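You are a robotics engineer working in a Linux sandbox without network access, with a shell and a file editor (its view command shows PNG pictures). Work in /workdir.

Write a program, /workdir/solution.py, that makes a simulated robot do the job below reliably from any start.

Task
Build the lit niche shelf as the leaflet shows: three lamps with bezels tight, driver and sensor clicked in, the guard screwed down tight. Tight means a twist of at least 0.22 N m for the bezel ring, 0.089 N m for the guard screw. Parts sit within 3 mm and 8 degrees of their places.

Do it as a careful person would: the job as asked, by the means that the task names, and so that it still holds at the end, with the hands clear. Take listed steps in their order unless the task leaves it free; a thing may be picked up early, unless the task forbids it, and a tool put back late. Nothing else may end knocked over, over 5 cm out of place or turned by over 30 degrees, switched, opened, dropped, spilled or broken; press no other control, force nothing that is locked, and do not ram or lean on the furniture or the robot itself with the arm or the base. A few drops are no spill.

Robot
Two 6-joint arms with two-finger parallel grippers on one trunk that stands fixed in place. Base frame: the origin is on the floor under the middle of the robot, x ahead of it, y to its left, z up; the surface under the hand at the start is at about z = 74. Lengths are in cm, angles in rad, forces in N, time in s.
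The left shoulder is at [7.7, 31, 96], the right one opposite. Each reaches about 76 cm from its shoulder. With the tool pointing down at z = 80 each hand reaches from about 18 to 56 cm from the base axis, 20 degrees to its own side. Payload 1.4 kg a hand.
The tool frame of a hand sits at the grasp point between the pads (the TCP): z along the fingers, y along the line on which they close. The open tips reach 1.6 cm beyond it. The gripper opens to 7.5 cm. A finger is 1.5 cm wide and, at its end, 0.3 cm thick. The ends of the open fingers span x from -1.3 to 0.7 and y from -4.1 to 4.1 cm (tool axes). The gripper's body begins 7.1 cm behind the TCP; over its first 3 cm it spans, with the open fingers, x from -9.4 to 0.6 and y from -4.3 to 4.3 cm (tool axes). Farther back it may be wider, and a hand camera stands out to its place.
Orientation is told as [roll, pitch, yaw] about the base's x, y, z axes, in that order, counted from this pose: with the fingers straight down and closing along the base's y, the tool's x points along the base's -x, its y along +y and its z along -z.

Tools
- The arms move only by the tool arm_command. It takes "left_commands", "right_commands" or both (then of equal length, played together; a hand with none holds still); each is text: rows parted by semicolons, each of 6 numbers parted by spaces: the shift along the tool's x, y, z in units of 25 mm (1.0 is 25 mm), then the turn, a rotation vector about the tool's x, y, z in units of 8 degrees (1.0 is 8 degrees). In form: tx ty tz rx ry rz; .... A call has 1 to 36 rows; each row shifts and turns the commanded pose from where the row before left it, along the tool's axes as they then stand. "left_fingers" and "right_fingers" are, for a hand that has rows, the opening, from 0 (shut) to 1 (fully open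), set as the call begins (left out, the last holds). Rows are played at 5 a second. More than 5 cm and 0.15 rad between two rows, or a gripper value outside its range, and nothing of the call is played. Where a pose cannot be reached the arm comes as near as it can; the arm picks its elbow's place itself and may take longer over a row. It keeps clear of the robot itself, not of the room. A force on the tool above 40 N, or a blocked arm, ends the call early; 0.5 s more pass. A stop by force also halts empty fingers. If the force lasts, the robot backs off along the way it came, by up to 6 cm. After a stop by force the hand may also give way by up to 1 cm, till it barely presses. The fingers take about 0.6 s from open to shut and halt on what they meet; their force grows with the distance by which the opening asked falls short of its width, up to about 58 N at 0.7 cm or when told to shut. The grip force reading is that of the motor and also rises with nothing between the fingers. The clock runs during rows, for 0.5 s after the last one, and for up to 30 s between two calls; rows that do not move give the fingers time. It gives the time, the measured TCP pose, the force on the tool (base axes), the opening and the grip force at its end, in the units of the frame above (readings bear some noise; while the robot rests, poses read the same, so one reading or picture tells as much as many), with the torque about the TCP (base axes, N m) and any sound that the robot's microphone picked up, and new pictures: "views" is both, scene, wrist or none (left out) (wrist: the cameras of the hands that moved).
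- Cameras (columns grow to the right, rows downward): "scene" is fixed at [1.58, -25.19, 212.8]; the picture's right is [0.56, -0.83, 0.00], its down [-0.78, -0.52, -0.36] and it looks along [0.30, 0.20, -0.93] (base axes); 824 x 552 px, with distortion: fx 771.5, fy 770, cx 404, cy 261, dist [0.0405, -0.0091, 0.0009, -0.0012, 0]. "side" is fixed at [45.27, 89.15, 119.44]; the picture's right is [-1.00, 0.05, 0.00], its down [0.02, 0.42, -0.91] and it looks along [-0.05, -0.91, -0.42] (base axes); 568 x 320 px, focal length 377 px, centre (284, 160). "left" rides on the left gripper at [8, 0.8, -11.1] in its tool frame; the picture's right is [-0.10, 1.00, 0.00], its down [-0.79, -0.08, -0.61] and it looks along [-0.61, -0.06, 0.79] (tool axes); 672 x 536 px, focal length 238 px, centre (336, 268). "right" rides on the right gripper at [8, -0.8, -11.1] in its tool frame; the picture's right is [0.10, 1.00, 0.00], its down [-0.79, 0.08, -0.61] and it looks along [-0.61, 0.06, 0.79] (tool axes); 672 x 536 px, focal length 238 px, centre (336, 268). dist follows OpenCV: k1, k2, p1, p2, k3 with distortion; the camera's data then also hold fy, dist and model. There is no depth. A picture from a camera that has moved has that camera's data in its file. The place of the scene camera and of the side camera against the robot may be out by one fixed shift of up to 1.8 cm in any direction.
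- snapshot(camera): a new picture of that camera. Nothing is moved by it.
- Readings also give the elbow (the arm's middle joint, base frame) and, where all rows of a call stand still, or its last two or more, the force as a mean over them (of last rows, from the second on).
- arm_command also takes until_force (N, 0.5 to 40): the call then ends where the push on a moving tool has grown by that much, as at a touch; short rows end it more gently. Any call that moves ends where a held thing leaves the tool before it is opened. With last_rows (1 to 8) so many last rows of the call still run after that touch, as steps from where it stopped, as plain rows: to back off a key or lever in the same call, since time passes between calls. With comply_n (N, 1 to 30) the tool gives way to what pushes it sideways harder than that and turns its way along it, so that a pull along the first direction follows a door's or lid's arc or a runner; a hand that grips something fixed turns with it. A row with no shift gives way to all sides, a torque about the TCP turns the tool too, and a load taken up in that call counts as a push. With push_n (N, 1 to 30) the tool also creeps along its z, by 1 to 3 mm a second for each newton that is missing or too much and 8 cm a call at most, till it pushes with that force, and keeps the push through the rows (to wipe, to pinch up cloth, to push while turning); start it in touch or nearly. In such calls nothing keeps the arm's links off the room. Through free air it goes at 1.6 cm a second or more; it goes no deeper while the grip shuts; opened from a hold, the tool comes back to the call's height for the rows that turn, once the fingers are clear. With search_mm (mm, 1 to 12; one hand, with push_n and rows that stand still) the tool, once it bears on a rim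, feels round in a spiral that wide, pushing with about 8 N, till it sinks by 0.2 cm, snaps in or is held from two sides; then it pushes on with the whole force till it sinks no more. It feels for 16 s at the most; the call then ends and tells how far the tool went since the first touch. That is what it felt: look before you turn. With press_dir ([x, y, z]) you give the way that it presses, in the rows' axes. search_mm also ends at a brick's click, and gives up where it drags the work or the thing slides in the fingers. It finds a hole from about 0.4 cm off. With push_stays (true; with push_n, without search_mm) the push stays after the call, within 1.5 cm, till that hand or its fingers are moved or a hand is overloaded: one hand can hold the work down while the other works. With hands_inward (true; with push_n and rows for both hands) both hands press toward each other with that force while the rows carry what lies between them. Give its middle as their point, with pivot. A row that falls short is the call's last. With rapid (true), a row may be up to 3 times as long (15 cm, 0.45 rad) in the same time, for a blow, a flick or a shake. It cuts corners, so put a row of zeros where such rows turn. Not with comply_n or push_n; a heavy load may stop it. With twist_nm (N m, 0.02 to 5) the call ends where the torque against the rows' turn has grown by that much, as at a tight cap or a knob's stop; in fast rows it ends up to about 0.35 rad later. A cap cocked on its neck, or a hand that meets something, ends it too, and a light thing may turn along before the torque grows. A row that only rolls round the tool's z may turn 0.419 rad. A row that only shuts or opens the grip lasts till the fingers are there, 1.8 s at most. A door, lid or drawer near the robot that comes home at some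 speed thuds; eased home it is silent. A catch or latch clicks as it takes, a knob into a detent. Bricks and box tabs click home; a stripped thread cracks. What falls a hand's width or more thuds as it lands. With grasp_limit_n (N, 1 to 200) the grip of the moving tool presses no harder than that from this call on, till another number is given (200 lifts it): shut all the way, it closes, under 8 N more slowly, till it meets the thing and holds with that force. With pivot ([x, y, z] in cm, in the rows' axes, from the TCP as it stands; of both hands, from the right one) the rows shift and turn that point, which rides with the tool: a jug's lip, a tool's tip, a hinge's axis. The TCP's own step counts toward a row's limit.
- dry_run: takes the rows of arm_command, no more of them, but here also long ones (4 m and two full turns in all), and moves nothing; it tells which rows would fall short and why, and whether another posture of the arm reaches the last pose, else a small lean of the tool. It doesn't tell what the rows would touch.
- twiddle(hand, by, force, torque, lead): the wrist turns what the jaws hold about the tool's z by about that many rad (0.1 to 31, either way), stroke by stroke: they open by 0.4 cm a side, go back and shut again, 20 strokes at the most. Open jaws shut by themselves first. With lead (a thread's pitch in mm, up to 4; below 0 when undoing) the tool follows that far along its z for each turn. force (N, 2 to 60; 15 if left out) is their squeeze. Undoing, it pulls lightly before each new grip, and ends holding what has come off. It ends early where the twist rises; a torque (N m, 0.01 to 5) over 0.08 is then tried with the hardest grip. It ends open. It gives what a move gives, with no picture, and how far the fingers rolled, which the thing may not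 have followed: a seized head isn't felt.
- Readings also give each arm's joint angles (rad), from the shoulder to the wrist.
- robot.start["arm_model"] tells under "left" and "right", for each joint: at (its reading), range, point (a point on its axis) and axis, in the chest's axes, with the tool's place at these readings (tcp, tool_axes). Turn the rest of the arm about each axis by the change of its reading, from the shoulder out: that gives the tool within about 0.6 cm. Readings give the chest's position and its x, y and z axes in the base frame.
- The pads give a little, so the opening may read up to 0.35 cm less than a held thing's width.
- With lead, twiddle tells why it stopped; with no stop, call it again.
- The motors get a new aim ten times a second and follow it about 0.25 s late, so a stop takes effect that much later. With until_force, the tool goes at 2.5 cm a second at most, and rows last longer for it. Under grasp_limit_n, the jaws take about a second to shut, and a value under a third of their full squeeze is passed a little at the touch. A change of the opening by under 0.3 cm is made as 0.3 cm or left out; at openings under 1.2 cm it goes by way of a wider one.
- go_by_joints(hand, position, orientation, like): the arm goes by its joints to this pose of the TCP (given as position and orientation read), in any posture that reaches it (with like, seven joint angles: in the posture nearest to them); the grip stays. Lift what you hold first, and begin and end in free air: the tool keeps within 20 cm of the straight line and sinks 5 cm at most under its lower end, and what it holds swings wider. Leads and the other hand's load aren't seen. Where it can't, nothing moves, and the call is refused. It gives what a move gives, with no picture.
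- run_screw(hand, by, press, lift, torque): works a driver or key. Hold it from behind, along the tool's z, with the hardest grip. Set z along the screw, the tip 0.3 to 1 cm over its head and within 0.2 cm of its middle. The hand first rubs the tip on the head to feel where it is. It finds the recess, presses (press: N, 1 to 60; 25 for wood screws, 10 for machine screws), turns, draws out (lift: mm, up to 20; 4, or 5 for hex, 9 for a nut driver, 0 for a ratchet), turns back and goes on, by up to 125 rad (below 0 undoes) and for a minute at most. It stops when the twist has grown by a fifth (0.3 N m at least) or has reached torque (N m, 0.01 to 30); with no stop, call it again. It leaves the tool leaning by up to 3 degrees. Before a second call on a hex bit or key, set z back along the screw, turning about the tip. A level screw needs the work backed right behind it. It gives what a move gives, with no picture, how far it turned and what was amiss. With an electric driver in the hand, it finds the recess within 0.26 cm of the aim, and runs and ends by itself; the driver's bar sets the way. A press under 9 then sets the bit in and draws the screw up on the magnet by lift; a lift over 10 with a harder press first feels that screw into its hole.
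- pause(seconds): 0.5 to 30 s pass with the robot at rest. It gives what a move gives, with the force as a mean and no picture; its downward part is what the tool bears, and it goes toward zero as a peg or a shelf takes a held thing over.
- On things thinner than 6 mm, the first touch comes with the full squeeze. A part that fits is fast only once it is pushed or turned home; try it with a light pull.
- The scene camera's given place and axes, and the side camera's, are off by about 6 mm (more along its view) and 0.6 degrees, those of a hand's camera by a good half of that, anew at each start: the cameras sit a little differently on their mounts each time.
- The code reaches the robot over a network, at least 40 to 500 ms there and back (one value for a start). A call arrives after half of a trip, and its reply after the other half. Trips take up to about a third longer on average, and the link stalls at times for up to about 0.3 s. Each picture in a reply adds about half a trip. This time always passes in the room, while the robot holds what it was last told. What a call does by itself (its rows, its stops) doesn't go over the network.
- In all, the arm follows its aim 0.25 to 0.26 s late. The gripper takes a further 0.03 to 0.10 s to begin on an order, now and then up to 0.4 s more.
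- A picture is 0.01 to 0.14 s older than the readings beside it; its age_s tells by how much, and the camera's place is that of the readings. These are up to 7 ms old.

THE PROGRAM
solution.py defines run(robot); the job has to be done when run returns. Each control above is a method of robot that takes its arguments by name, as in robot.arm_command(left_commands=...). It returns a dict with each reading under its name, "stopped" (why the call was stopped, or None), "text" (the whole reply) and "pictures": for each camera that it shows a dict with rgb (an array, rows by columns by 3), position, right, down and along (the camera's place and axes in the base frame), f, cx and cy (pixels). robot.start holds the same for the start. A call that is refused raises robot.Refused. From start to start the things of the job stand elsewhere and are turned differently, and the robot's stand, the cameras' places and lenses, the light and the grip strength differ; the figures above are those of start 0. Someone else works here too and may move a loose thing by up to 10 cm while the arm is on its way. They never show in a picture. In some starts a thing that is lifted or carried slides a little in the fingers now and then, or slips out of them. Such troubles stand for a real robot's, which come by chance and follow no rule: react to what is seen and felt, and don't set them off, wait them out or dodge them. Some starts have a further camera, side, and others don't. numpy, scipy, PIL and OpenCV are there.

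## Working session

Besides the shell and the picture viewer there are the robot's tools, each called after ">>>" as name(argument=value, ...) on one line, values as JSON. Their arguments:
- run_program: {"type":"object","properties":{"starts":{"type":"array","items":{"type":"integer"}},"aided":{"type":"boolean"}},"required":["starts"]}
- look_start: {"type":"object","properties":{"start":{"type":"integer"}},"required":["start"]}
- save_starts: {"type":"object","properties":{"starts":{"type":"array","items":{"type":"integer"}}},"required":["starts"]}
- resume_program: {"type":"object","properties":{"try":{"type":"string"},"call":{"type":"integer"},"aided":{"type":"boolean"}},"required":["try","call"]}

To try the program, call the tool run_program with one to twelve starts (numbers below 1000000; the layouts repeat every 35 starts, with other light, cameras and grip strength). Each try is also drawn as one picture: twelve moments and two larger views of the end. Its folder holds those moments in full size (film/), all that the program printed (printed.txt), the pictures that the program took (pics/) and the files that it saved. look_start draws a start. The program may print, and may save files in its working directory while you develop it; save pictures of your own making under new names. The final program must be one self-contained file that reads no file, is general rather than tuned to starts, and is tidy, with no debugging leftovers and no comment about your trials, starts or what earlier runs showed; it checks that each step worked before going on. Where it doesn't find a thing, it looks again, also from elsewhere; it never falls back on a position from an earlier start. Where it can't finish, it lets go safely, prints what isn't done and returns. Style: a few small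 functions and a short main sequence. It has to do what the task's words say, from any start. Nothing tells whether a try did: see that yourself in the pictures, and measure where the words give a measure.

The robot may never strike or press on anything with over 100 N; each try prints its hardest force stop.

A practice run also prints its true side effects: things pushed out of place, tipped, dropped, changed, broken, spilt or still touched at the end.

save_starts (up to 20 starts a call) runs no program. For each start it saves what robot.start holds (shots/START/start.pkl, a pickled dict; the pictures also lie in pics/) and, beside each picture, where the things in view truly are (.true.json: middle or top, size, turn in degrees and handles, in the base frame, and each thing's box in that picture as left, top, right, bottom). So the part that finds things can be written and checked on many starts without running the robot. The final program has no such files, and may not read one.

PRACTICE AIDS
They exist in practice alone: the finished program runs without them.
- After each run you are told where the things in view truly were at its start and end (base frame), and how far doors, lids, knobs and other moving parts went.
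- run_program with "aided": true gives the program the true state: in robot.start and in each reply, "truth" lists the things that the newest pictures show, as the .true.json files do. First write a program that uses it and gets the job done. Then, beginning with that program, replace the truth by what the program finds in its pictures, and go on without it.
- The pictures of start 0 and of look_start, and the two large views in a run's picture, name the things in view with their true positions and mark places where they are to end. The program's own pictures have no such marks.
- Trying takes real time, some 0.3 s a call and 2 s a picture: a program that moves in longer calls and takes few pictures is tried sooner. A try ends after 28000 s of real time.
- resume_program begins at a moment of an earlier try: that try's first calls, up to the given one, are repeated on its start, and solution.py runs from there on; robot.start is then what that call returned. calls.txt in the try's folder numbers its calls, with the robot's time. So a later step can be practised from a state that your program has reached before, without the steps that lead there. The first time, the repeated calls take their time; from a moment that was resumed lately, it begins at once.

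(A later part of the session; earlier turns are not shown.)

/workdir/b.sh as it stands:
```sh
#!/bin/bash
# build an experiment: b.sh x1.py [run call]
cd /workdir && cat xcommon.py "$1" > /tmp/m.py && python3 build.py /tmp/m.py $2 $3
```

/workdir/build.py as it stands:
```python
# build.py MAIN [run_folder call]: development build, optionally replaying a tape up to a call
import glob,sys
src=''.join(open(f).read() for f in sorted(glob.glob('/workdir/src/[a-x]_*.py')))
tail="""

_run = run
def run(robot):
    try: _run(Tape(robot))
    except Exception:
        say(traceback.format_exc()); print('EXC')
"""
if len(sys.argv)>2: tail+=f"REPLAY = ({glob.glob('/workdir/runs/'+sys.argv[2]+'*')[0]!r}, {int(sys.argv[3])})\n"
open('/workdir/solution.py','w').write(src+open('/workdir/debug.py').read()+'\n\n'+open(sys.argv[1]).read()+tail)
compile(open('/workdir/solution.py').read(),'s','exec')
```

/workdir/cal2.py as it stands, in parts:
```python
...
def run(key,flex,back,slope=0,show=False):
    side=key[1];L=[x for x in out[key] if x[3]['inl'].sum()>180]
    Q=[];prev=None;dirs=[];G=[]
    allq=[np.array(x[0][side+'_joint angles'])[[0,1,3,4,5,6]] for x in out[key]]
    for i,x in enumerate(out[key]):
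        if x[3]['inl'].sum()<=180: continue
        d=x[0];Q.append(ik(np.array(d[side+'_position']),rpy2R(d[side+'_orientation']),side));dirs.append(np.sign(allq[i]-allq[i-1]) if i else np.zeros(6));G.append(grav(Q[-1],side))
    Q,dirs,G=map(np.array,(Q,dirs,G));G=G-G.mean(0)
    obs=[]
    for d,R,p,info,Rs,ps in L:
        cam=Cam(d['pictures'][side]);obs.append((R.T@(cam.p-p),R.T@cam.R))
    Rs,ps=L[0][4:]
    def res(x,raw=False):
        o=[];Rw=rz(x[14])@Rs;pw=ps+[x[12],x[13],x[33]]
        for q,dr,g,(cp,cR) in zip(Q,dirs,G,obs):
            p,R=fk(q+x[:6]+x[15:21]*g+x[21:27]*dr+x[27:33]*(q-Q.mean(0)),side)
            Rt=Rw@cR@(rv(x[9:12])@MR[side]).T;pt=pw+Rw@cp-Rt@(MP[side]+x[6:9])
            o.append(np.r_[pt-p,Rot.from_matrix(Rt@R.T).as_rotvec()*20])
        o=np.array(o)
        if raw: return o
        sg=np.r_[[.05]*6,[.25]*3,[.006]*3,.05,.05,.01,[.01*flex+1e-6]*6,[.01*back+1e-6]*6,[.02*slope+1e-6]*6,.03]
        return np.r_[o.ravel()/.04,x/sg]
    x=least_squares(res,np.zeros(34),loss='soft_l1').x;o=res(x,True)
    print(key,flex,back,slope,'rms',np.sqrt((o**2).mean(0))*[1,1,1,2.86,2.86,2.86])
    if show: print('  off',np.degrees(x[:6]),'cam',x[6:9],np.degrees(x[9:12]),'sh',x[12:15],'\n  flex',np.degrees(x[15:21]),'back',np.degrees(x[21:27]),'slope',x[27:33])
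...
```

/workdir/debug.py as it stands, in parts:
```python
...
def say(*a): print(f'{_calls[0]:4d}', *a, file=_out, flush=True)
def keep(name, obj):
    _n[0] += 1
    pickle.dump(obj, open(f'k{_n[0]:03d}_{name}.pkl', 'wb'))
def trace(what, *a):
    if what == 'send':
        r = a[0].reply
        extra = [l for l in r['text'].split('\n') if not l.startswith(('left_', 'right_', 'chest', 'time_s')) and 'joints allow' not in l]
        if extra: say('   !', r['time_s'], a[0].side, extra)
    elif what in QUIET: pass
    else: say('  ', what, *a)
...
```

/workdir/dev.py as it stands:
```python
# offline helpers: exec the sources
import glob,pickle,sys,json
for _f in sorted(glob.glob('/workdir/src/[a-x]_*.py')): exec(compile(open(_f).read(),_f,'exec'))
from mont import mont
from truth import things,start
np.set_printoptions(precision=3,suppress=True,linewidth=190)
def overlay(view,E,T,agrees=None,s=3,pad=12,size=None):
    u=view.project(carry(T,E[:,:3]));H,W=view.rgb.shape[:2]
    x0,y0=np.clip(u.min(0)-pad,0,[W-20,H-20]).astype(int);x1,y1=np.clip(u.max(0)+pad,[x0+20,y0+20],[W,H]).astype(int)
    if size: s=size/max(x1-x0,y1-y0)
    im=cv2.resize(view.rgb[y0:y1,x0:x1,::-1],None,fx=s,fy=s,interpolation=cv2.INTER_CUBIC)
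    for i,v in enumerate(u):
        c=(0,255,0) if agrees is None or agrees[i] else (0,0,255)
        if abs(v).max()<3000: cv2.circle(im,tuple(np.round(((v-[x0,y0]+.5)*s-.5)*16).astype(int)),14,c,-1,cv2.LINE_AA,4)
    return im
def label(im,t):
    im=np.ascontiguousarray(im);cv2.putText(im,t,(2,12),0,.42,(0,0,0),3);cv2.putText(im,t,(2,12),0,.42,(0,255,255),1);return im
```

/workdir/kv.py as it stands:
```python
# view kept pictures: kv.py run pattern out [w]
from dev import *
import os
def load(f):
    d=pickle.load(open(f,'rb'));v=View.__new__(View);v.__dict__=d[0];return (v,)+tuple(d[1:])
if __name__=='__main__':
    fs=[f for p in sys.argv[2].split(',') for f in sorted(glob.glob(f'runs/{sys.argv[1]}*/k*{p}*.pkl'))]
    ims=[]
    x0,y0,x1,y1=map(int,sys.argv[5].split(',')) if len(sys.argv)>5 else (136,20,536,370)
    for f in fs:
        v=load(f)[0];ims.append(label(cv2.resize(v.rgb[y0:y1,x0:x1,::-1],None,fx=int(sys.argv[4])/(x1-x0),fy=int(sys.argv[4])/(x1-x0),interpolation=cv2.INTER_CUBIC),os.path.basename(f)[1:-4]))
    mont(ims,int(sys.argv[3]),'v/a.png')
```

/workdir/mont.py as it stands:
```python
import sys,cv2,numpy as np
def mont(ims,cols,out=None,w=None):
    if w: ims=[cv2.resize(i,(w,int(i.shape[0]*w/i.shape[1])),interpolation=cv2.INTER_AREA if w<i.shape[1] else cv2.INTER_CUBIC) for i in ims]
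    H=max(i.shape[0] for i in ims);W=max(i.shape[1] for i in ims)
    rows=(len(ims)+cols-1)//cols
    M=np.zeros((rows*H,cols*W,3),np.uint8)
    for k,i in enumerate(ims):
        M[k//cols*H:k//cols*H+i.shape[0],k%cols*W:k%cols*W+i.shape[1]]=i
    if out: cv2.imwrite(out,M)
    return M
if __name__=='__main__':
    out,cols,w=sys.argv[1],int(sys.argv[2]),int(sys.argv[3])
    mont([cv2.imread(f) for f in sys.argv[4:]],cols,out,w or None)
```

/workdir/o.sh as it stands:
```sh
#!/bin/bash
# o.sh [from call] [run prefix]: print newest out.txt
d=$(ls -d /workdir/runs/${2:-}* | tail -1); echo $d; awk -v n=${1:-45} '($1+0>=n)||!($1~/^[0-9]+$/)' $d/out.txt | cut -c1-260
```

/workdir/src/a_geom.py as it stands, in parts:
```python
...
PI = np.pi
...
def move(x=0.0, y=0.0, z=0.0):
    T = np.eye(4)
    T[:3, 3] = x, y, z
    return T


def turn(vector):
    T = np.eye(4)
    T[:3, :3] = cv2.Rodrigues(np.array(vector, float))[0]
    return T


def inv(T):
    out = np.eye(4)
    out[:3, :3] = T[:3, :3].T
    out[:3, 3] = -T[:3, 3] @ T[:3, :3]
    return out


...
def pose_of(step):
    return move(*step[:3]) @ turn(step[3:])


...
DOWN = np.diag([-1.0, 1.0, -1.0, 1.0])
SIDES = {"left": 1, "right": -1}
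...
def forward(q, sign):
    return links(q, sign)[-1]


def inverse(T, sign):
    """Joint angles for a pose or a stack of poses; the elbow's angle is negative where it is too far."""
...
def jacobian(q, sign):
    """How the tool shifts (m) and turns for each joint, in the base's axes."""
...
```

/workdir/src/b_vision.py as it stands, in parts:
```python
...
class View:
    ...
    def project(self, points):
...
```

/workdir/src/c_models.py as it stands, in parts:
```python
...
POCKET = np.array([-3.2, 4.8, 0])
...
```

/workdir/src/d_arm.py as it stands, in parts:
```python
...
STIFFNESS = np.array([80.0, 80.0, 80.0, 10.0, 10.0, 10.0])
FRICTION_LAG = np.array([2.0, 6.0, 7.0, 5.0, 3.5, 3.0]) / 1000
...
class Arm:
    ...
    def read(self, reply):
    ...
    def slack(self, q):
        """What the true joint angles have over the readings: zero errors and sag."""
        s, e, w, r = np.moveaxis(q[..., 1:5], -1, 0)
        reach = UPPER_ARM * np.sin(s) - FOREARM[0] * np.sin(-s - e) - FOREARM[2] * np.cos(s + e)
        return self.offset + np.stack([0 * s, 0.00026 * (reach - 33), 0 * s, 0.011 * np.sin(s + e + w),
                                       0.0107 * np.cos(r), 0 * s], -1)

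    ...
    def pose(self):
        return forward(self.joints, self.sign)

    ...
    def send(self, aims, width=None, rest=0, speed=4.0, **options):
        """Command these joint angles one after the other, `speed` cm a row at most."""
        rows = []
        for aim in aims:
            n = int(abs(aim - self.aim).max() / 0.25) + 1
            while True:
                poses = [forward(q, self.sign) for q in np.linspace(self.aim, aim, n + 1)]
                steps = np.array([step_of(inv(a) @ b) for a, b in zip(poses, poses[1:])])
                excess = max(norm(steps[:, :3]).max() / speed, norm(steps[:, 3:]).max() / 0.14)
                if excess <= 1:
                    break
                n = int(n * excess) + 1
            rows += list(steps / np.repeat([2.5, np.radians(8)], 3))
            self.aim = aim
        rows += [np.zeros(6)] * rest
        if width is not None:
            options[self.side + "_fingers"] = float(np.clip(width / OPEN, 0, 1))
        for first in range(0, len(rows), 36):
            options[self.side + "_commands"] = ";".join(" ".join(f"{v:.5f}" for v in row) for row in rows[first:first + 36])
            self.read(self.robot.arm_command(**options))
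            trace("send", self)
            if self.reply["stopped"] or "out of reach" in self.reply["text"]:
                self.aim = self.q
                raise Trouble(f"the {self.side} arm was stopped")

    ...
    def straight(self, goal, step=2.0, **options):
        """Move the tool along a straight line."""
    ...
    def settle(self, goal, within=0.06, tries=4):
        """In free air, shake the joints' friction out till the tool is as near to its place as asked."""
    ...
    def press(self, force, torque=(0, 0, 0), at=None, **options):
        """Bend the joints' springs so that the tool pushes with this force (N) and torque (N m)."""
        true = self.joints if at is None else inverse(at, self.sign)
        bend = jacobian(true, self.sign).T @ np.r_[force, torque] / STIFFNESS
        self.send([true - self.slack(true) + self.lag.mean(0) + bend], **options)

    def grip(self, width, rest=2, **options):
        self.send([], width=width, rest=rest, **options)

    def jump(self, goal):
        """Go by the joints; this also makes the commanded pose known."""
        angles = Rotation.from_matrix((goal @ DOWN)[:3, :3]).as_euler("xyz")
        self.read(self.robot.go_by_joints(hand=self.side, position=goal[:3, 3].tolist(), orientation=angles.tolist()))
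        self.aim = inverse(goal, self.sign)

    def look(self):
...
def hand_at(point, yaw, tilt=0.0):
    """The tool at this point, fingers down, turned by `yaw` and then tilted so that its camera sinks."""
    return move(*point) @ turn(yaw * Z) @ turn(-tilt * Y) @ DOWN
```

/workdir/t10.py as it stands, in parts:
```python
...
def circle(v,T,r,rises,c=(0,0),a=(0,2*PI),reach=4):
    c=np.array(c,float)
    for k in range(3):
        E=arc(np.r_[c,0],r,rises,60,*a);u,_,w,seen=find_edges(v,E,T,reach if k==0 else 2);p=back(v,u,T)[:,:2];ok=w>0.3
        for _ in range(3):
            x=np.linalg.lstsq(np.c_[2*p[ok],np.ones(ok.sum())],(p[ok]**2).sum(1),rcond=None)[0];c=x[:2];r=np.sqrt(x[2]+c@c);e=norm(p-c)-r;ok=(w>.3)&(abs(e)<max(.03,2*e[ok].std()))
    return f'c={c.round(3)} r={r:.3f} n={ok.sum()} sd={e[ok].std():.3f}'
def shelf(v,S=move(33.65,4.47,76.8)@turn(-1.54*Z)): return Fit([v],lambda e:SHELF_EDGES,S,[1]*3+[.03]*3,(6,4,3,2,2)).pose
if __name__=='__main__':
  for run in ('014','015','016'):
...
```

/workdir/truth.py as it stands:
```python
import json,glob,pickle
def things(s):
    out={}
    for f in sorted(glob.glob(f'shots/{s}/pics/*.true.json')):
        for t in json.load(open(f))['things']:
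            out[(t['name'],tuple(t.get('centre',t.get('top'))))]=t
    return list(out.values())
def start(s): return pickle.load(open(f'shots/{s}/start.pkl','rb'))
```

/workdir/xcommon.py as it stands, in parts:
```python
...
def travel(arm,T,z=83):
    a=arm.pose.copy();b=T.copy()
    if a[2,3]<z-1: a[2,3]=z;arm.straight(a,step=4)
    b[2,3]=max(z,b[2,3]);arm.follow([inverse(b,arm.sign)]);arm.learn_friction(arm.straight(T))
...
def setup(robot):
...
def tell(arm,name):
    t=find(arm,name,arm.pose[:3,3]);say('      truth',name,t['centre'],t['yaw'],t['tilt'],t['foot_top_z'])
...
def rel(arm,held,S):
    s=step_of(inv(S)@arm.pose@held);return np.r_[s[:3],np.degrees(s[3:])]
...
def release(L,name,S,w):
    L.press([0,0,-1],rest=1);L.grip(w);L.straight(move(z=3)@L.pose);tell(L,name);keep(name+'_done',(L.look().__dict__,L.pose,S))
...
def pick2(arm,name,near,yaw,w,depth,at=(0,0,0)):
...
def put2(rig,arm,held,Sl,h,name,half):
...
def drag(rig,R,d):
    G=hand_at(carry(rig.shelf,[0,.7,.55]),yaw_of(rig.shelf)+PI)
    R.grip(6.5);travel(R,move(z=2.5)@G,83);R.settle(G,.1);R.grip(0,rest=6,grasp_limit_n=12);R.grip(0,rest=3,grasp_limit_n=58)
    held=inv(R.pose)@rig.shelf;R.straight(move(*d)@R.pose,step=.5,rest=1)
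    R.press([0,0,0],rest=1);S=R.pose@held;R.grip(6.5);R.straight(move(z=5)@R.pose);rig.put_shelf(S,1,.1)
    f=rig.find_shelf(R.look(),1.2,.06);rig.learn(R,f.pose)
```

>>> run_program(starts=[16], aided=true)

```text
start 16: the program ran to its end; ended at 296 s after 144 calls; force stops 0; side effects: none; picture: runs/023_start16/film.png
truly, at the start (base frame, cm): niche shelf middle [33.7, 4.5, 75.4], turned -88.0 degrees; lamp housing middle [27.3, 47.6, 76.2], turned -90.0 degrees; light module middle [38.0, 45.5, 76.1], turned 177.0 degrees; diffuser middle [52.2, 43.3, 75.1], turned -137.0 degrees; lamp housing middle [27.3, 38.7, 76.2], turned -90.0 degrees; light module middle [37.1, 38.7, 76.2], turned -90.0 degrees; diffuser middle [45.1, 38.7, 75.5], turned -90.0 degrees; lamp housing middle [27.4, 29.7, 76.2], turned -90.0 degrees; light module middle [37.1, 29.7, 76.2], turned -90.0 degrees; diffuser middle [49.3, 26.3, 75.2], turned -125.0 degrees; driver guard middle [41.2, -25.5, 75.5], turned -89.0 degrees; bezel ring middle [26.0, -17.0, 76.0], turned -90.0 degrees; bezel ring middle [26.0, -26.0, 76.0], turned -90.0 degrees; bezel ring middle [27.9, -34.4, 76.0], turned -167.0 degrees; plug-in driver middle [34.0, -20.8, 76.6], turned -90.0 degrees; touch sensor middle [41.3, -37.6, 76.0], turned -137.0 degrees
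truly, at the end (base frame, cm): niche shelf middle [28.7, 4.3, 75.4], turned -88.0 degrees; lamp housing middle [27.3, 47.6, 76.2], turned -90.0 degrees; light module middle [38.0, 45.5, 76.1], turned 177.0 degrees; diffuser middle [52.2, 43.3, 75.1], turned -137.0 degrees; lamp housing middle [27.3, 38.7, 76.2], turned -90.0 degrees; light module middle [37.1, 38.7, 76.2], turned -90.0 degrees; diffuser middle [45.1, 38.7, 75.5], turned -90.0 degrees; lamp housing middle [27.4, 29.7, 76.2], turned -90.0 degrees; light module middle [37.1, 29.7, 76.2], turned -90.0 degrees; diffuser middle [49.3, 26.3, 75.2], turned -125.0 degrees; driver guard middle [33.6, 7.8, 78.4], turned -88.0 degrees; bezel ring middle [26.0, -17.0, 76.0], turned -90.0 degrees; bezel ring middle [26.0, -26.0, 76.0], turned -90.0 degrees; bezel ring middle [27.9, -34.4, 76.0], turned -167.0 degrees; plug-in driver middle [33.3, 7.6, 76.2], turned -88.0 degrees; touch sensor middle [41.3, -37.6, 76.0], turned -137.0 degrees
```

```bash
cd /workdir; ./o.sh 40
```

```text
/workdir/runs/023_start16
  47 moved [ 35.1 -23.7  76.6]
  53    settle [-0.01 -0.02 -0.07]
  54 seen 0.9166666666666666 [ 0.26  0.13  0.17 -0.    0.03 -0.  ]
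  56    settle [-0.11  0.09 -0.08]
  57    settle [ 0.07 -0.13  0.01]
  58    settle [ 0.03  0.11 -0.02]
  59    settle [ 0.01 -0.04  0.07]
  63 held 0.8870967741935484 [-0.    0.01 -0.1  -0.    0.    0.  ] [-2.54 -0.01  0.86]
  67    settle [ 0.09 -0.15 -0.22]
  68    settle [ 0.02 -0.02 -0.3 ]
  69    settle [-0.03  0.13  0.02]
  70    settle [0.19 0.04 0.03]
  71 held 0.8852459016393442 [ 0.  0. -0. -0. -0. -0.] [-2.54 -0.01  0.87]
  71 shelf 180 0.9137055837563451 [ 0.21  0.04  0.06  0.01  0.01 -0.  ] rel [-0.28  0.18  3.22 -0.34 -0.33 -0.06]
  72    settle [-0.07 -0.02  0.08]
  73    settle [-0.01 -0.06 -0.23]
  74    settle [-0.08  0.05  0.16]
  75    settle [ 0.22 -0.18 -0.01]
  76 held 0.8852459016393442 [ 0.    0.    0.01 -0.   -0.   -0.  ] [-2.53 -0.01  0.86]
  76 shelf 180 0.9230769230769231 [ 0.13 -0.04 -0.03  0.    0.   -0.  ] rel [ 0.14  0.3   3.4   0.23 -0.03 -0.27]
  77    settle [-0.13 -0.02 -0.05]
  78    settle [0.15 0.07 0.28]
  79    settle [-0.11  0.01 -0.02]
  80    settle [0.11 0.05 0.07]
  81 [-0.05  0.12  3.37  0.12  0.04 -0.03] [-0.02  0.06  0.21  0.   -0.07 -0.11] [1.5 1.5 2.2]
  82       truth plug-in driver [33.4, 7.7, 76.4] -88.0 0 [74.8, 77.9]
  83 press 10 [-0.04 -0.05  0.01 -0.39 -0.05 -0.11] [-3.2 -6.   8. ]
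  84       truth plug-in driver [33.4, 7.7, 76.3] -88.0 0 [74.8, 77.9]
  85    ! 176.0 right ['heard: snap']
  85 press 20 [-0.04 -0.13 -0.25 -0.56  0.07 -0.12] [ 2.1  2.  18.1]
  86       truth plug-in driver [33.4, 7.6, 76.2] -88.0 0 [74.7, 77.8]
  87 press 25 [-0.03 -0.13 -0.35 -0.43  0.24 -0.12] [ 1.2  1.1 23.4]
  88       truth plug-in driver [33.4, 7.6, 76.2] -88.0 0 [74.7, 77.8]
  92       truth plug-in driver [33.4, 7.6, 76.2] -88.0 0 [74.7, 77.8]
 100    settle [0.16 0.07 0.3 ]
 101    settle [-0.02 -0.03  0.03]
 102 seen 0.8011363636363636 [ 0.22  0.04 -0.06  0.   -0.    0.01]
 104    settle [0.   0.06 0.17]
 105    settle [ 0.04 -0.07  0.08]
 106    settle [-0.04 -0.03 -0.11]
 107    settle [ 0.21 -0.1   0.09]
 111 held 0.7254901960784313 [ 0.03  0.   -0.07 -0.   -0.   -0.  ] [-0.08 -0.    0.73]
 116    settle [-0.02 -0.03 -0.38]
 117    settle [-0.11  0.18 -0.2 ]
 118    settle [-0.1   0.04 -0.02]
 119    settle [ 0.09 -0.07 -0.12]
 120 held 0.8766233766233766 [ 0.    0.   -0.26  0.01  0.01  0.  ] [-0.08 -0.    0.99]
 120 shelf 127 0.8698630136986302 [ 0.05 -0.03 -0.07  0.01  0.   -0.  ] rel [ 0.01  0.13  1.04 -0.06  0.72  0.09]
 121    settle [-0.09  0.12 -0.09]
 122    settle [0.17 0.1  0.16]
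 123    settle [-0.15 -0.09 -0.34]
 124    settle [0.21 0.02 0.07]
 125 held 0.8717948717948718 [ 0.    0.   -0.01  0.    0.01  0.  ] [-0.07 -0.    1.  ]
 125 shelf 132 0.8918918918918919 [-0.02  0.02  0.    0.01  0.01 -0.  ] rel [ 0.03  0.18  1.39  0.34  0.84 -0.13]
 126    settle [-0.13  0.07  0.03]
 127    settle [0.19 0.02 0.26]
 128    settle [-0.03  0.06  0.06]
 129    settle [0.06 0.12 0.16]
 130 [-0.14  0.07  1.56  0.3   0.15  0.02] [-0.13  0.06  0.77  0.37  0.49 -0.01] [1.6 1.6 5.2]
 131       truth driver guard [33.5, 7.8, 78.5] -89.0 1 [77.8, 79.1]
 135       truth driver guard [33.6, 7.8, 78.4] -88.0 15 [76.6, 80.1]
```

```bash
cd /workdir && cat > t13.py <<'E'
from dev import *
np.set_printoptions(precision=1)
log=pickle.load(open(glob.glob('runs/022*/k*log.pkl')[0],'rb'))
for side,p,mode,k,base,aim,q0,q,err in log:
    if mode=='runup' and side=='right': print(p,k,'lag',(aim-q)*1000,'q',(q-[l for l in log if l[:2]==(side,p)][0][4])*1000)
E
python3 t13.py; cat stiff.py | head -30
```

```text
(32, 4, 86) 0 lag [ 8.1  8.2 -4.5 10.2  1.6  7. ] q [ -4.3   4.8 -11.4  -2.7  -1.8  -6.4]
(32, 4, 86) 1 lag [6.7 4.5 7.5 1.7 1.  8.6] q [-0.1  0.1  1.6 -7.9  0.2 -5.2]
(32, 4, 86) 2 lag [6.2 3.7 0.5 9.6 0.8 8.1] q [ 0.5 -0.8 -8.6  3.3  0.2 -3.5]
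(32, 4, 86) 3 lag [ 2.2  2.2 -3.6  8.6 -0.9  7.7] q [11.   0.1  7.1 -4.9  1.8  6. ]
(32, 4, 86) 4 lag [ 4.5  1.5 -1.5  5.6 -2.2  5.5] q [ 7.7  3.2 -9.3  8.4  1.8 10.7]
(32, 4, 86) 5 lag [ 5.6  6.3 -3.6  9.1  1.7  9.4] q [-2.8 -2.2 -1.  -2.3 -3.4 -4.8]
(32, 4, 86) 6 lag [ 5.9  5.2 -5.4  8.6  0.7 11.2] q [ 2.7  5.1  0.6 -4.3  0.   0.7]
(32, 4, 86) 7 lag [7.  1.8 0.5 6.2 0.7 9.6] q [  9.6  10.  -10.3   1.7   0.   11.6]
(50, 30, 84) 0 lag [ 3.8 -6.  14.4 -4.9 -1.6  2.8] q [ -4.4  15.2 -10.3   4.2   3.   -3.4]
(50, 30, 84) 1 lag [  2.8 -10.7  21.7 -10.5  -0.7   1. ] q [ 1.8 10.2 -9.8  3.1  0.   2.8]
(50, 30, 84) 2 lag [ 2.9 -9.6 11.5 -2.9  0.9  2.4] q [ -1.8 -17.6  27.4  -8.6  -1.6  -2.8]
(50, 30, 84) 3 lag [ 4.  -2.3  6.3  1.9  5.7  8.3] q [ -7.6 -12.1  20.5 -14.9  -5.3 -12.6]
(50, 30, 84) 4 lag [ 4.4 -5.2 15.4 -5.5  1.9  3.7] q [-0.8 -9.8 12.1 -5.7  1.3  1.2]
(50, 30, 84) 5 lag [ 4.  -1.2  0.1  4.2  1.5  1.9] q [ -2.8 -24.2  51.6 -27.9   0.7  -0.8]
(50, 30, 84) 6 lag [ 5.3 -0.9  8.3 -0.9  2.1  0.9] q [ -1.9 -24.5  28.5  -9.7  -0.3   1.1]
(50, 30, 84) 7 lag [ 4.5 -0.5  7.5  3.1  4.3  4. ] q [ -5.1 -12.5  22.4 -15.9  -2.4  -8.1]
(28, 20, 84) 0 lag [ 5.   2.  -1.1  4.6  4.7  9.5] q [-4.  -7.5  6.5  1.7 -1.  -7. ]
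(28, 20, 84) 1 lag [ 7.2  1.4 -5.8  6.4  5.1 14.8] q [ 3.6  4.3  6.6 -7.3 -0.6 -0.4]
(28, 20, 84) 2 lag [ 4.6  4.  -7.8 15.2  3.5 10.7] q [-1.3  0.7 -1.7 -6.4  1.4 -2.3]
(28, 20, 84) 3 lag [ 5.2 -3.3 -0.8  4.3  2.4  8.9] q [-11.9  15.   -4.3  -3.2   1.5  -9.8]
(28, 20, 84) 4 lag [ 7.3  1.6 -3.   6.9  7.3 12.6] q [ -7.6 -11.2  10.8  -2.6  -4.4  -8.6]
(28, 20, 84) 5 lag [ 3.5  5.  -6.8  3.6  5.7  9.6] q [ 8.8  1.  10.  -8.2 -0.1  7.8]
(28, 20, 84) 6 lag [ 4.8  2.3 -2.3  6.1  2.1  9.6] q [-2.2  4.2  2.5 -8.6  3.6 -1.2]
(28, 20, 84) 7 lag [ 6.7  4.8 -5.1  5.2  2.8  5.8] q [-7.6 -2.6  8.8 -5.6  0.4 -1.6]
from base0 import *
np.set_printoptions(precision=3,suppress=True,linewidth=190)
for run in (1,14,16):
  sh,log=pickle.load(open(f'runs/006_start{run}/log.pkl','rb'))
  for side in SIGN:
    X=[];Y=[]
    for tag,s,p,R,d in log:
        if s!=side or tag!='cal':continue
        qc=ik(p,R,s);qm=ik(np.array(d[s+'_position']),rpy2R(d[s+'_orientation']),s);P,_,PP,A=fk(qm,s,True)
        J=np.r_[np.cross(A,(P-PP)/100).T,A.T];X.append(qc-qm);Y.append(-J.T@np.r_[d[s+'_contact_force'],d[s+'_ft_torque']])
    X,Y=np.array(X),np.array(Y)
    print(run,side,'K',np.array([np.polyfit(X[:,j],Y[:,j],1)[0] for j in range(6)]).round(0),'corr',np.array([np.corrcoef(X[:,j],Y[:,j])[0,1] for j in range(6)]).round(2),'lag',(abs(X-X.mean(0)).mean(0)*1000).round(1),'mean',(X.mean(0)*1000).round(1))
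```

```bash
cd /workdir && cat > t14.py <<'E'
from dev import *
np.set_printoptions(precision=1,linewidth=220)
def tape(run):
    f=open(glob.glob(f'runs/{run}*/tape.pkl')[0],'rb');out=[]
    try:
        while 1: out.append(pickle.load(f))
    except EOFError: return out
def series(run,side):
    sign=SIDES[side];C=None;out=[]
    for n,(name,a,r) in enumerate(tape(run)):
        if name=='go_by_joints' and a['hand']==side:
            C=move(*a['position']);C[:3,:3]=Rotation.from_euler('xyz',a['orientation']).as_matrix();C=C@DOWN
        elif name=='arm_command' and side+'_commands' in a:
            for row in a[side+'_commands'].split(';'): C=C@pose_of(np.array(row.split(),float)*np.repeat([2.5,np.radians(8)],3))
        else: continue
        T=move(*r[side+'_position']);T[:3,:3]=Rotation.from_euler('xyz',r[side+'_orientation']).as_matrix();T=T@DOWN
        q=inverse(T,sign);qr=np.array(r[side+'_joint angles'])[[0,1,3,4,5,6]]
        tau=-jacobian(q,sign).T@np.r_[r[side+'_contact_force'],r[side+'_ft_torque']]
        out.append((n,inverse(C,sign),q,qr,tau,C,T,r))
    return out
if __name__=='__main__':
    S=series('022','right')
    for n,c,q,qr,tau,C,T,r in S[62:74]: print(n,'lag',(c-q)*1000,'tau/K',tau/STIFFNESS*1000,'q-qr',(q-qr)*1000,'dx',(C-T)[:3,3]*10)
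    print(S[5][-1]['text'][:900]);print(S[5][-1]['right_position'],S[5][-1]['right_orientation'])
E
python3 t14.py
```

```text
171 lag [ 1.4 -9.2  8.6  0.8 -1.2  3.9] tau/K [ 2.2  3.5  5.6 32.  -8.7  4.9] q-qr [-0.2  1.1 -1.6  1.4 -0.2 -0.2] dx [-1.4  1.   2.1]
172 lag [ 3.8 -6.  14.4 -4.9 -1.6  2.7] tau/K [  -6.7  -20.8  -38.2 -247.6   16.6    0.6] q-qr [-0.1  1.  -1.2  0.5  0.8 -0.1] dx [-2.   2.1 -0.6]
173 lag [  2.8 -10.6  21.7 -10.5  -0.7   1. ] tau/K [-1.8  0.4  1.   7.1  6.1 -0.6] q-qr [-0.9  1.9 -2.7  1.4 -0.2  1.1] dx [-2.1  1.4 -0.4]
174 lag [ 2.9 -9.6 11.5 -2.9  0.9  2.4] tau/K [ -1.8   0.1  -1.5 -15.    6.    0.1] q-qr [ 0.5  0.1  1.5 -0.4  0.2 -0.5] dx [-1.3  1.3  1.5]
175 lag [ 4.  -2.3  6.3  1.9  5.7  8.3] tau/K [  2.3  -6.6 -14.6 -99.5  -5.2   5.3] q-qr [ 0.7 -1.4  2.6 -0.7 -0.6 -0.3] dx [-1.9  1.2 -0.3]
176 lag [ 4.4 -5.2 15.4 -5.5  1.9  3.7] tau/K [ -3.6  -5.2 -13.4 -96.4  15.1   3. ] q-qr [ 0.5  0.9 -1.8  1.6 -0.9 -0.5] dx [-2.3  1.8 -1.3]
177 lag [ 4.  -1.2  0.1  4.2  1.5  1.9] tau/K [  3.5  10.   21.4 142.7  -9.8   0.7] q-qr [-0.5  0.6 -0.3  0.4  0.5 -0.5] dx [-0.9  1.6  0.7]
178 lag [ 5.3 -0.9  8.3 -0.9  2.1  0.9] tau/K [ -0.5  13.2  26.3 170.6   1.7 -11.4] q-qr [ 0.4  0.3 -1.5  0.6 -0.5 -0.6] dx [-2.   2.1 -1.4]
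179 lag [ 4.5 -0.5  7.5  3.2  4.3  4. ] tau/K [  2.   14.3  24.7 152.   -7.4   2.6] q-qr [-0.8  0.3  1.4 -0.7 -0.6 -0.8] dx [-2.7  1.5 -1.2]
180 lag [ 11.2 -11.    8.6  -4.3   0.4   6.2] tau/K [-0.9  4.3 16.6 88.4  1.8 10.5] q-qr [ 0.9  1.7 -0.1 -0.7  0.  -0. ] dx [-2.1  1.9  0.7]
181 lag [11.  -5.9  2.2  3.6 -0.5 11.3] tau/K [-2.   2.   8.4 44.1  1.4  4.7] q-qr [-0.8 -2.4  0.4 -1.6 -0.8 -0.8] dx [-2.5  2.   1. ]
182 lag [11.  -0.2 -2.3  5.6 -1.5  9.5] tau/K [   2.9   -6.5  -21.9 -110.2   -0.3  -14.8] q-qr [-0.   0.1  0.2  2.1 -1.8 -1. ] dx [-2.   2.4  0.6]
time_s: 260.8
left_position: [21.95, 49.75, 91.98]
left_orientation: [-0.002, 0.009, 0.803]
left_contact_force: [0.7, 0.6, 0.1]
left_ft_torque: [0.0, 0.0, 0.02]
left_width: 7.49
left_grasp_force: 0.1
left_joint angles: [-0.878, 0.134, 0.0, 1.925, 1.093, 1.571, -0.075]
left_elbow: [9.51, 34.3, 122.19]
right_position: [31.69, -4.1, 86.03]
right_orientation: [-0.005, 0.004, 0.297]
right_contact_force: [-2.8, -3.6, -0.9]
right_ft_torque: [0.04, 0.01, 0.01]
right_width: 7.49
right_grasp_force: 0.0
right_joint angles: [0.738, 0.586, 0.0, 1.545, 1.016, 1.574, 0.442]
right_elbow: [18.32, -18.8, 117.99]
right joints allow a turn about the tool's z of: [1.571, -2.618]
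chest position: [-0.01, -0.01, 96.0]
chest axes: [[1.0, 0.0, 0.0], [0.0, 1.0, 0.0], [0.0, 0.0, 1.0]]
[31.69, -4.1, 86.03] [-0.005, 0.004, 0.297]
```

```bash
cd /workdir && cat > t13.py <<'E'
from t14 import *
np.set_printoptions(precision=2)
log=pickle.load(open(glob.glob('runs/022*/k*log.pkl')[0],'rb'))
import collections
B=collections.defaultdict(list)
for side,p,mode,k,base,aim,q0,q,err in log:
    s=SIDES[side];d=(forward(aim,s)-forward(q,s))[:3,3]*10;a=-s*q[0];R=turn(a*Z)[:3,:3]
    B[mode,side,p].append(np.r_[d@R,(aim-q)*1000])
for k in sorted(B): b=np.array(B[k]);print(k,'mean',b.mean(0)[:3],'std',b.std(0,ddof=1)[:3],'  lag mean',b.mean(0)[3:].round(1),'std',b.std(0)[3:].round(1))
E
python3 t13.py
```

```text
('dither1', 'left', (28, 20, 84)) mean [-1.65  0.5   0.  ] std [0.49 0.23 0.32]   lag mean [-1.6 -5.   6.  -0.7  1.   1.4] std [0.7 2.1 2.2 1.6 1.2 2.8]
('dither1', 'left', (32, 4, 86)) mean [ 0.   -0.65  0.41] std [0.76 0.79 0.69]   lag mean [ 1.3 -1.2  0.1  0.4 -0.4  2.9] std [1.7 2.3 3.7 3.8 1.2 1.4]
('dither1', 'left', (50, 30, 84)) mean [-0.47  1.26  1.53] std [0.71 0.65 1.19]   lag mean [-1.9 -6.7  5.8 -1.3  2.3 -0.6] std [1.5 2.9 4.3 3.1 1.6 1.6]
('dither1', 'right', (28, 20, 84)) mean [0.17 0.92 1.4 ] std [0.43 0.59 0.35]   lag mean [ 4.5 -2.7 -3.3  5.4  2.   7.1] std [1.9 1.3 2.2 2.3 1.5 2.4]
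('dither1', 'right', (32, 4, 86)) mean [-0.4   1.26  0.47] std [0.46 0.44 0.48]   lag mean [ 3.  -3.3  3.2 -1.2 -0.   3.7] std [1.1 2.2 3.2 2.6 0.9 1.6]
('dither1', 'right', (50, 30, 84)) mean [-2.05  0.44  0.41] std [0.68 0.6  1.06]   lag mean [ 0.7 -8.5 14.4 -3.8 -0.3  1.7] std [1.2 1.8 6.  4.4 1.1 2.1]
('dither2', 'left', (28, 20, 84)) mean [-0.98  0.68  0.76] std [0.56 0.44 0.5 ]   lag mean [-1.8 -6.8  4.3  0.4  1.4 -0.6] std [1.6 1.1 1.8 2.6 0.8 2.9]
('dither2', 'left', (32, 4, 86)) mean [ 0.24 -0.63  0.27] std [0.41 0.27 0.91]   lag mean [ 1.5 -1.3  0.7 -1.4 -0.2  1.2] std [0.8 2.2 4.4 4.8 1.5 1.7]
('dither2', 'left', (50, 30, 84)) mean [-0.55  0.64  1.08] std [0.46 0.36 1.66]   lag mean [-0.5 -7.4  8.9 -4.1  2.5  0.3] std [0.8 3.2 2.4 2.6 1.9 1.2]
('dither2', 'right', (28, 20, 84)) mean [-0.22  1.52  1.02] std [0.57 0.44 0.45]   lag mean [ 5.4 -3.  -1.4  4.3 -0.2  7.9] std [1.9 1.4 2.4 2.1 0.8 1.1]
('dither2', 'right', (32, 4, 86)) mean [0.01 0.23 0.7 ] std [0.37 0.46 0.4 ]   lag mean [ 0.6 -3.1  1.6 -1.   0.   0. ] std [1.1 1.3 1.8 2.4 1.4 2.2]
('dither2', 'right', (50, 30, 84)) mean [-1.93  0.43 -0.39] std [0.49 0.58 0.88]   lag mean [ 0.2 -9.9 20.  -9.9 -1.6  2.1] std [1.1 2.5 3.6 2.8 1.6 2.5]
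('lead', 'left', (28, 20, 84)) mean [-1.34  0.36  0.54] std [0.81 0.65 0.91]   lag mean [ 0.3 -5.4  4.2  1.6  2.5 -0.1] std [3.  5.  3.2 1.5 2.2 2.7]
('lead', 'left', (32, 4, 86)) mean [ 0.21  0.29 -0.41] std [0.42 0.7  2.13]   lag mean [ 0.   1.4 -0.6 -0.7  1.8 -0.2] std [2.3 6.1 3.8 4.6 3.6 3. ]
('lead', 'left', (50, 30, 84)) mean [-0.01  0.51  1.85] std [0.87 1.19 2.43]   lag mean [-1.  -7.1  4.9 -2.2  0.5  0.1] std [2.8 7.  6.5 5.  2.1 1.5]
('lead', 'right', (28, 20, 84)) mean [-0.87  1.    0.88] std [0.81 0.58 0.79]   lag mean [ 3.1 -4.3  0.8  4.  -0.6  6.2] std [2.4 4.2 2.5 2.8 1.8 1.4]
('lead', 'right', (32, 4, 86)) mean [-0.08 -0.71  0.17] std [1.03 1.01 1.58]   lag mean [-2.5 -1.2  1.2 -0.9 -1.8 -2.8] std [2.7 3.9 3.2 3.8 1.5 3.7]
('lead', 'right', (50, 30, 84)) mean [-1.55  0.61  0.58] std [0.87 1.93 2.82]   lag mean [ 1.  -6.1  9.3 -1.   0.2  4.9] std [3.7 8.6 6.4 4.5 1.3 2.4]
('runup', 'left', (28, 20, 84)) mean [-3.46  0.86 -1.39] std [0.41 0.61 0.44]   lag mean [-1.  -3.3 11.9 -3.3  4.   1.7] std [1.7 2.4 2.3 2.3 2.  1. ]
('runup', 'left', (32, 4, 86)) mean [-2.04 -0.86 -1.87] std [0.49 0.6  0.72]   lag mean [3.7 4.2 2.4 3.4 3.5 2.6] std [1.5 2.3 3.2 3.3 1.6 2.4]
('runup', 'left', (50, 30, 84)) mean [-1.39  0.19 -1.66] std [0.63 0.48 0.86]   lag mean [ 0.8 -1.3  9.6 -4.6  2.6 -2.8] std [0.8 3.7 7.1 6.1 1.6 1.4]
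('runup', 'right', (28, 20, 84)) mean [-0.44  0.89  0.59] std [0.8  0.38 0.45]   lag mean [ 5.5  2.2 -4.1  6.6  4.2 10.2] std [1.3 2.5 2.5 3.4 1.7 2.5]
('runup', 'right', (32, 4, 86)) mean [-1.76  2.37 -0.91] std [0.88 0.53 1.05]   lag mean [ 5.8  4.2 -1.3  7.4  0.4  8.4] std [1.7 2.2 3.9 2.7 1.3 1.7]
('runup', 'right', (50, 30, 84)) mean [-1.93  1.58 -0.39] std [0.58 0.34 1.02]   lag mean [ 4.  -4.6 10.7 -1.9  1.8  3.1] std [0.8 3.7 6.2 4.7 2.3 2.2]
```

```bash
cd /workdir && cat > t15.py <<'E'
from kv import *
def zoom(v,p,r=20,s=7):
    u=v.project(np.array(p,float)).round().astype(int)
    im=cv2.resize(v.rgb[u[1]-r:u[1]+r,u[0]-r:u[0]+r,::-1],None,fx=s,fy=s,interpolation=cv2.INTER_CUBIC)
    c=((v.project(np.array(p,float))-u+r+.5)*s).astype(int);cv2.circle(im,tuple(c),2,(0,0,255),-1);return im
def views(run,pat): return [load(f) for f in sorted(glob.glob(f'runs/{run}*/k*{pat}*'))]
if __name__=='__main__':
    vs=views('023','screws')
    mont([zoom(v[0],p) for p in ([46.89,-37.15,76.23],[49.5,-35.5,75.3]) for v in vs],4,'v/a.png')
E
python3 t15.py
```

```text
(no output)
```

View /workdir/v/a.png

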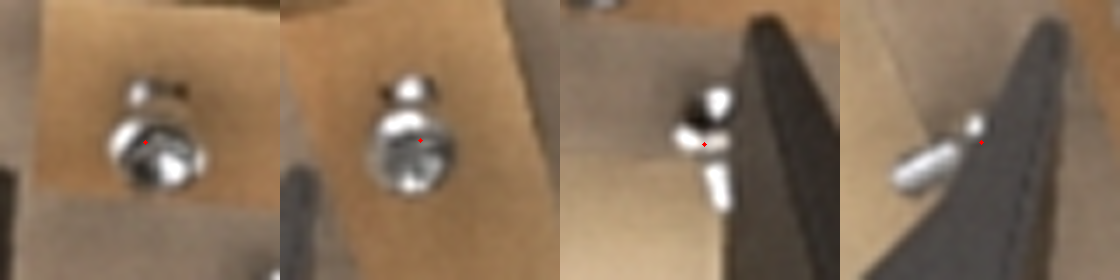

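```bash
cd /workdir && cat > x8.py <<'E'
def raw(arm,rows='0 0 0 0 0 0;0 0 0 0 0 0',**o):
    t=arm.reply['time_s'];arm.read(arm.robot.arm_command(**{arm.side+'_commands':rows},**o));trace('send',arm);say('raw',o,'took',arm.reply['time_s']-t)
def aim_at(arm,T):
    true=inverse(T,arm.sign);return true-arm.slack(true)+arm.lag.mean(0)
def spiral(arm,G,r,n=30,turns=4,twist=0):
    t=np.arange(1,n+1)/n;rad=r*np.minimum(t*1.15+.25,1)
    arm.send([aim_at(arm,move(a*np.cos(2*PI*turns*k),a*np.sin(2*PI*turns*k))@G@turn(twist*np.sin(2*PI*2.5*k)*Z)) for a,k in zip(rad,t)]+[aim_at(arm,G)])
def run(robot):
    rig=setup(robot);QUIET.update(['learn','settle']);L,R=rig.arms;st=robot.start
    drag(rig,R,[-7,-1,0]);n='plug-in driver'
    held=pick2(R,n,[34,-20.8],PI/2,5.5,.8,(2.5,0,0))
    held,S=put2(rig,R,held,move(*POCKET)@move(z=1),3.3,n,(5.6,1.9,3.2))
    for f in (10,20,25): R.press([0,0,-f],rest=2);say('press',f,rel(R,held,S),R.force);tell(R,n)
    release(R,n,S,5.5);n='driver guard'
    held=pick2(R,n,[41.2,-25.5],PI/2,5.8,1.0)
    held,S=put2(rig,R,held,move(*POCKET)@move(z=1.3),1.4,n,(8.2,2.2,1.3))
    raw(R,push_n=5,search_mm=5);say(rel(R,held,S),R.force);tell(R,n)
    G=S@inv(held);R.jump(move(z=2.5)@G);say(rel(R,held,S),(R.aim-R.q)*1000);R.lag=np.outer([-1,1],FRICTION_LAG)
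    for d,r,sink in (((0,0),.3,0),((.2,0),.3,0),((0,.2),.3,0),((-.2,-.2),.3,0),((.2,.2),.5,0),((-.2,.2),.5,0),((.3,-.3),.5,0),((0,-.3),.5,-.6),((-.3,0),.5,-.6)):
        Gd=S@move(*d)@inv(held);R.straight(move(z=2.2)@Gd);R.send([aim_at(R,move(z=z)@Gd) for z in (1.5,1,.5,sink)]);a=rel(R,held,S)
        spiral(R,move(z=sink)@Gd,r,twist=.02);say(d,r,sink,a,rel(R,held,S),R.force);tell(R,n)
    keep('guard_in',(R.look().__dict__,R.pose,R.pose@held))
    release(R,n,S,5.8)
    R.grip(2.0);c=np.array([47.0,-37.2,76.25])
    travel(R,hand_at(c+3.3*Z,0));keep('screws',(R.look().__dict__,R.pose))
    R.settle(hand_at(c+1.25*Z,0),.1);keep('screws',(R.look().__dict__,R.pose))
E
./b.sh x8.py 023 131
```

```text
(no output)
```

>>> resume_program(try="runs/023_start16", call=131, aided=true)

```text
start 16: the program ran to its end; ended at 418 s after 54 calls; force stops 0; side effects: none; picture: runs/024_start16/film.png
truly, at the start (base frame, cm): niche shelf middle [33.7, 4.5, 75.4], turned -88.0 degrees; lamp housing middle [27.3, 47.6, 76.2], turned -90.0 degrees; light module middle [38.0, 45.5, 76.1], turned 177.0 degrees; diffuser middle [52.2, 43.3, 75.1], turned -137.0 degrees; lamp housing middle [27.3, 38.7, 76.2], turned -90.0 degrees; light module middle [37.1, 38.7, 76.2], turned -90.0 degrees; diffuser middle [45.1, 38.7, 75.5], turned -90.0 degrees; lamp housing middle [27.4, 29.7, 76.2], turned -90.0 degrees; light module middle [37.1, 29.7, 76.2], turned -90.0 degrees; diffuser middle [49.3, 26.3, 75.2], turned -125.0 degrees; driver guard middle [41.2, -25.5, 75.5], turned -89.0 degrees; bezel ring middle [26.0, -17.0, 76.0], turned -90.0 degrees; bezel ring middle [26.0, -26.0, 76.0], turned -90.0 degrees; bezel ring middle [27.9, -34.4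, 76.0], turned -167.0 degrees; plug-in driver middle [34.0, -20.8, 76.6], turned -90.0 degrees; touch sensor middle [41.3, -37.6, 76.0], turned -137.0 degrees
truly, at the end (base frame, cm): niche shelf middle [28.7, 4.3, 75.4], turned -88.0 degrees; lamp housing middle [27.3, 47.6, 76.2], turned -90.0 degrees; light module middle [38.0, 45.5, 76.1], turned 177.0 degrees; diffuser middle [52.2, 43.3, 75.1], turned -137.0 degrees; lamp housing middle [27.3, 38.7, 76.2], turned -90.0 degrees; light module middle [37.1, 38.7, 76.2], turned -90.0 degrees; diffuser middle [45.1, 38.7, 75.5], turned -90.0 degrees; lamp housing middle [27.4, 29.7, 76.2], turned -90.0 degrees; light module middle [37.1, 29.7, 76.2], turned -90.0 degrees; diffuser middle [49.3, 26.3, 75.2], turned -125.0 degrees; driver guard middle [33.4, 8.4, 78.0], turned -88.0 degrees; bezel ring middle [26.0, -17.0, 76.0], turned -90.0 degrees; bezel ring middle [26.0, -26.0, 76.0], turned -90.0 degrees; bezel ring middle [27.9, -34.4, 76.0], turned -167.0 degrees; plug-in driver middle [33.4, 7.6, 76.2], turned -88.0 degrees; touch sensor middle [41.3, -37.6, 76.0], turned -137.0 degrees
```

```bash
cd /workdir; ./o.sh 130
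```

```text
/workdir/runs/024_start16
 130 [-0.14  0.07  1.56  0.3   0.15  0.02] [-0.13  0.06  0.77  0.37  0.49 -0.01] [1.6 1.6 5.2]
 131       truth driver guard [33.5, 7.8, 78.5] -89.0 1 [77.8, 79.1]
 132    ! 301.5 right ['the right tool went since the first touch: [-0.04, 0.02, 0.0]']
 132 raw {'push_n': 5, 'search_mm': 5} took 22.30000000000001
 132 [-0.23 -0.08  0.75  0.84  0.44 -0.25] [-0.1 -4.7  6.5]
 133       truth driver guard [33.4, 7.8, 78.5] -89.0 1 [77.8, 79.1]
 134 [ 0.26  0.24  3.16 -0.54 -0.48  2.29] [-4.83 25.26 -6.46  3.29 -6.99 -6.85]
 137 (0, 0) 0.3 0 [ 0.11  0.06  0.32 -0.12 -0.11  0.03] [ 0.05 -0.03 -0.03  0.06 -0.13 -0.14] [ 3.7  5.  -1.4]
 138       truth driver guard [33.4, 7.6, 77.5] -89.0 0 [76.8, 78.1]
 141 (0.2, 0) 0.3 0 [ 0.17  0.01  0.26  0.19  0.21 -0.14] [ 0.11 -0.03 -0.09  0.03  0.34 -0.08] [3.8 4.5 0.1]
 142       truth driver guard [33.4, 7.5, 77.4] -89.0 0 [76.8, 78.1]
 145 (0, 0.2) 0.3 0 [-0.12  0.14  0.78  0.02  0.34  0.13] [-0.03  0.14  0.82 -0.09  0.41  0.04] [-0.9 -2.   1.9]
 146       truth driver guard [33.5, 7.7, 78.5] -88.0 0 [77.8, 79.1]
 149 (-0.2, -0.2) 0.3 0 [-0.2  -0.03  0.72  0.25  0.26  0.03] [-0.12 -0.09  0.29 -0.06 -0.18  0.01] [2.1 2.9 1.7]
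 150       truth driver guard [33.3, 7.7, 77.9] -89.0 3 [76.8, 78.9]
 153 (0.2, 0.2) 0.5 0 [ 0.24  0.01  0.71 -0.07 -0.28  0.  ] [ 0.03 -0.03 -0.01 -0.33  0.25  0.15] [ 5.7  7.8 -0.6]
 154       truth driver guard [33.4, 7.6, 77.5] -88.0 1 [76.8, 78.2]
 157 (-0.2, 0.2) 0.5 0 [-0.23  0.19  0.8  -0.16  0.12  0.02] [-0.36  0.29  0.89  0.2   0.67  0.22] [5.  5.9 3.1]
 158       truth driver guard [33.7, 8.0, 78.5] -88.0 1 [77.8, 79.2]
 161 (0.3, -0.3) 0.5 0 [ 0.25 -0.33  0.8   0.14  0.4   0.2 ] [ 0.09 -0.17 -0.08  0.32  0.5   0.17] [1.4 2.3 0.6]
 162       truth driver guard [33.3, 7.5, 77.5] -88.0 0 [76.8, 78.1]
 165 (0, -0.3) 0.5 -0.6 [-0.16 -0.22  0.76  0.32  0.37  0.07] [-0.17 -0.18  0.78  0.9   0.56  0.03] [1.4 2.9 4.6]
 166       truth driver guard [33.1, 7.9, 78.4] -88.0 1 [77.7, 79.2]
 169 (-0.3, 0) 0.5 -0.6 [-0.34 -0.16  0.76  0.02  0.33  0.17] [-0.74  0.05  0.32  0.32  1.56  0.07] [-0.9 -1.3  2.7]
 170       truth driver guard [33.4, 8.4, 78.0] -88.0 4 [76.8, 79.3]
 175       truth driver guard [33.4, 8.4, 78.0] -88.0 4 [76.8, 79.3]
```

```bash
cd /workdir && cat > t13.py <<'E'
from t15 import *
vs=views('024','screws')
mont([zoom(v[0],p,28,7) for p in ([47.0,-37.2,76.25],) for v in vs]+[zoom(v[0],v[2][:3,3],140,1.4) for v in views('024','guard_in')],4,'v/a.png')
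for v in vs: print(v[1][:3,3])
E
python3 t13.py
```

```text
[ 46.652 -37.259  79.237]
[ 47.031 -37.139  77.581]
```

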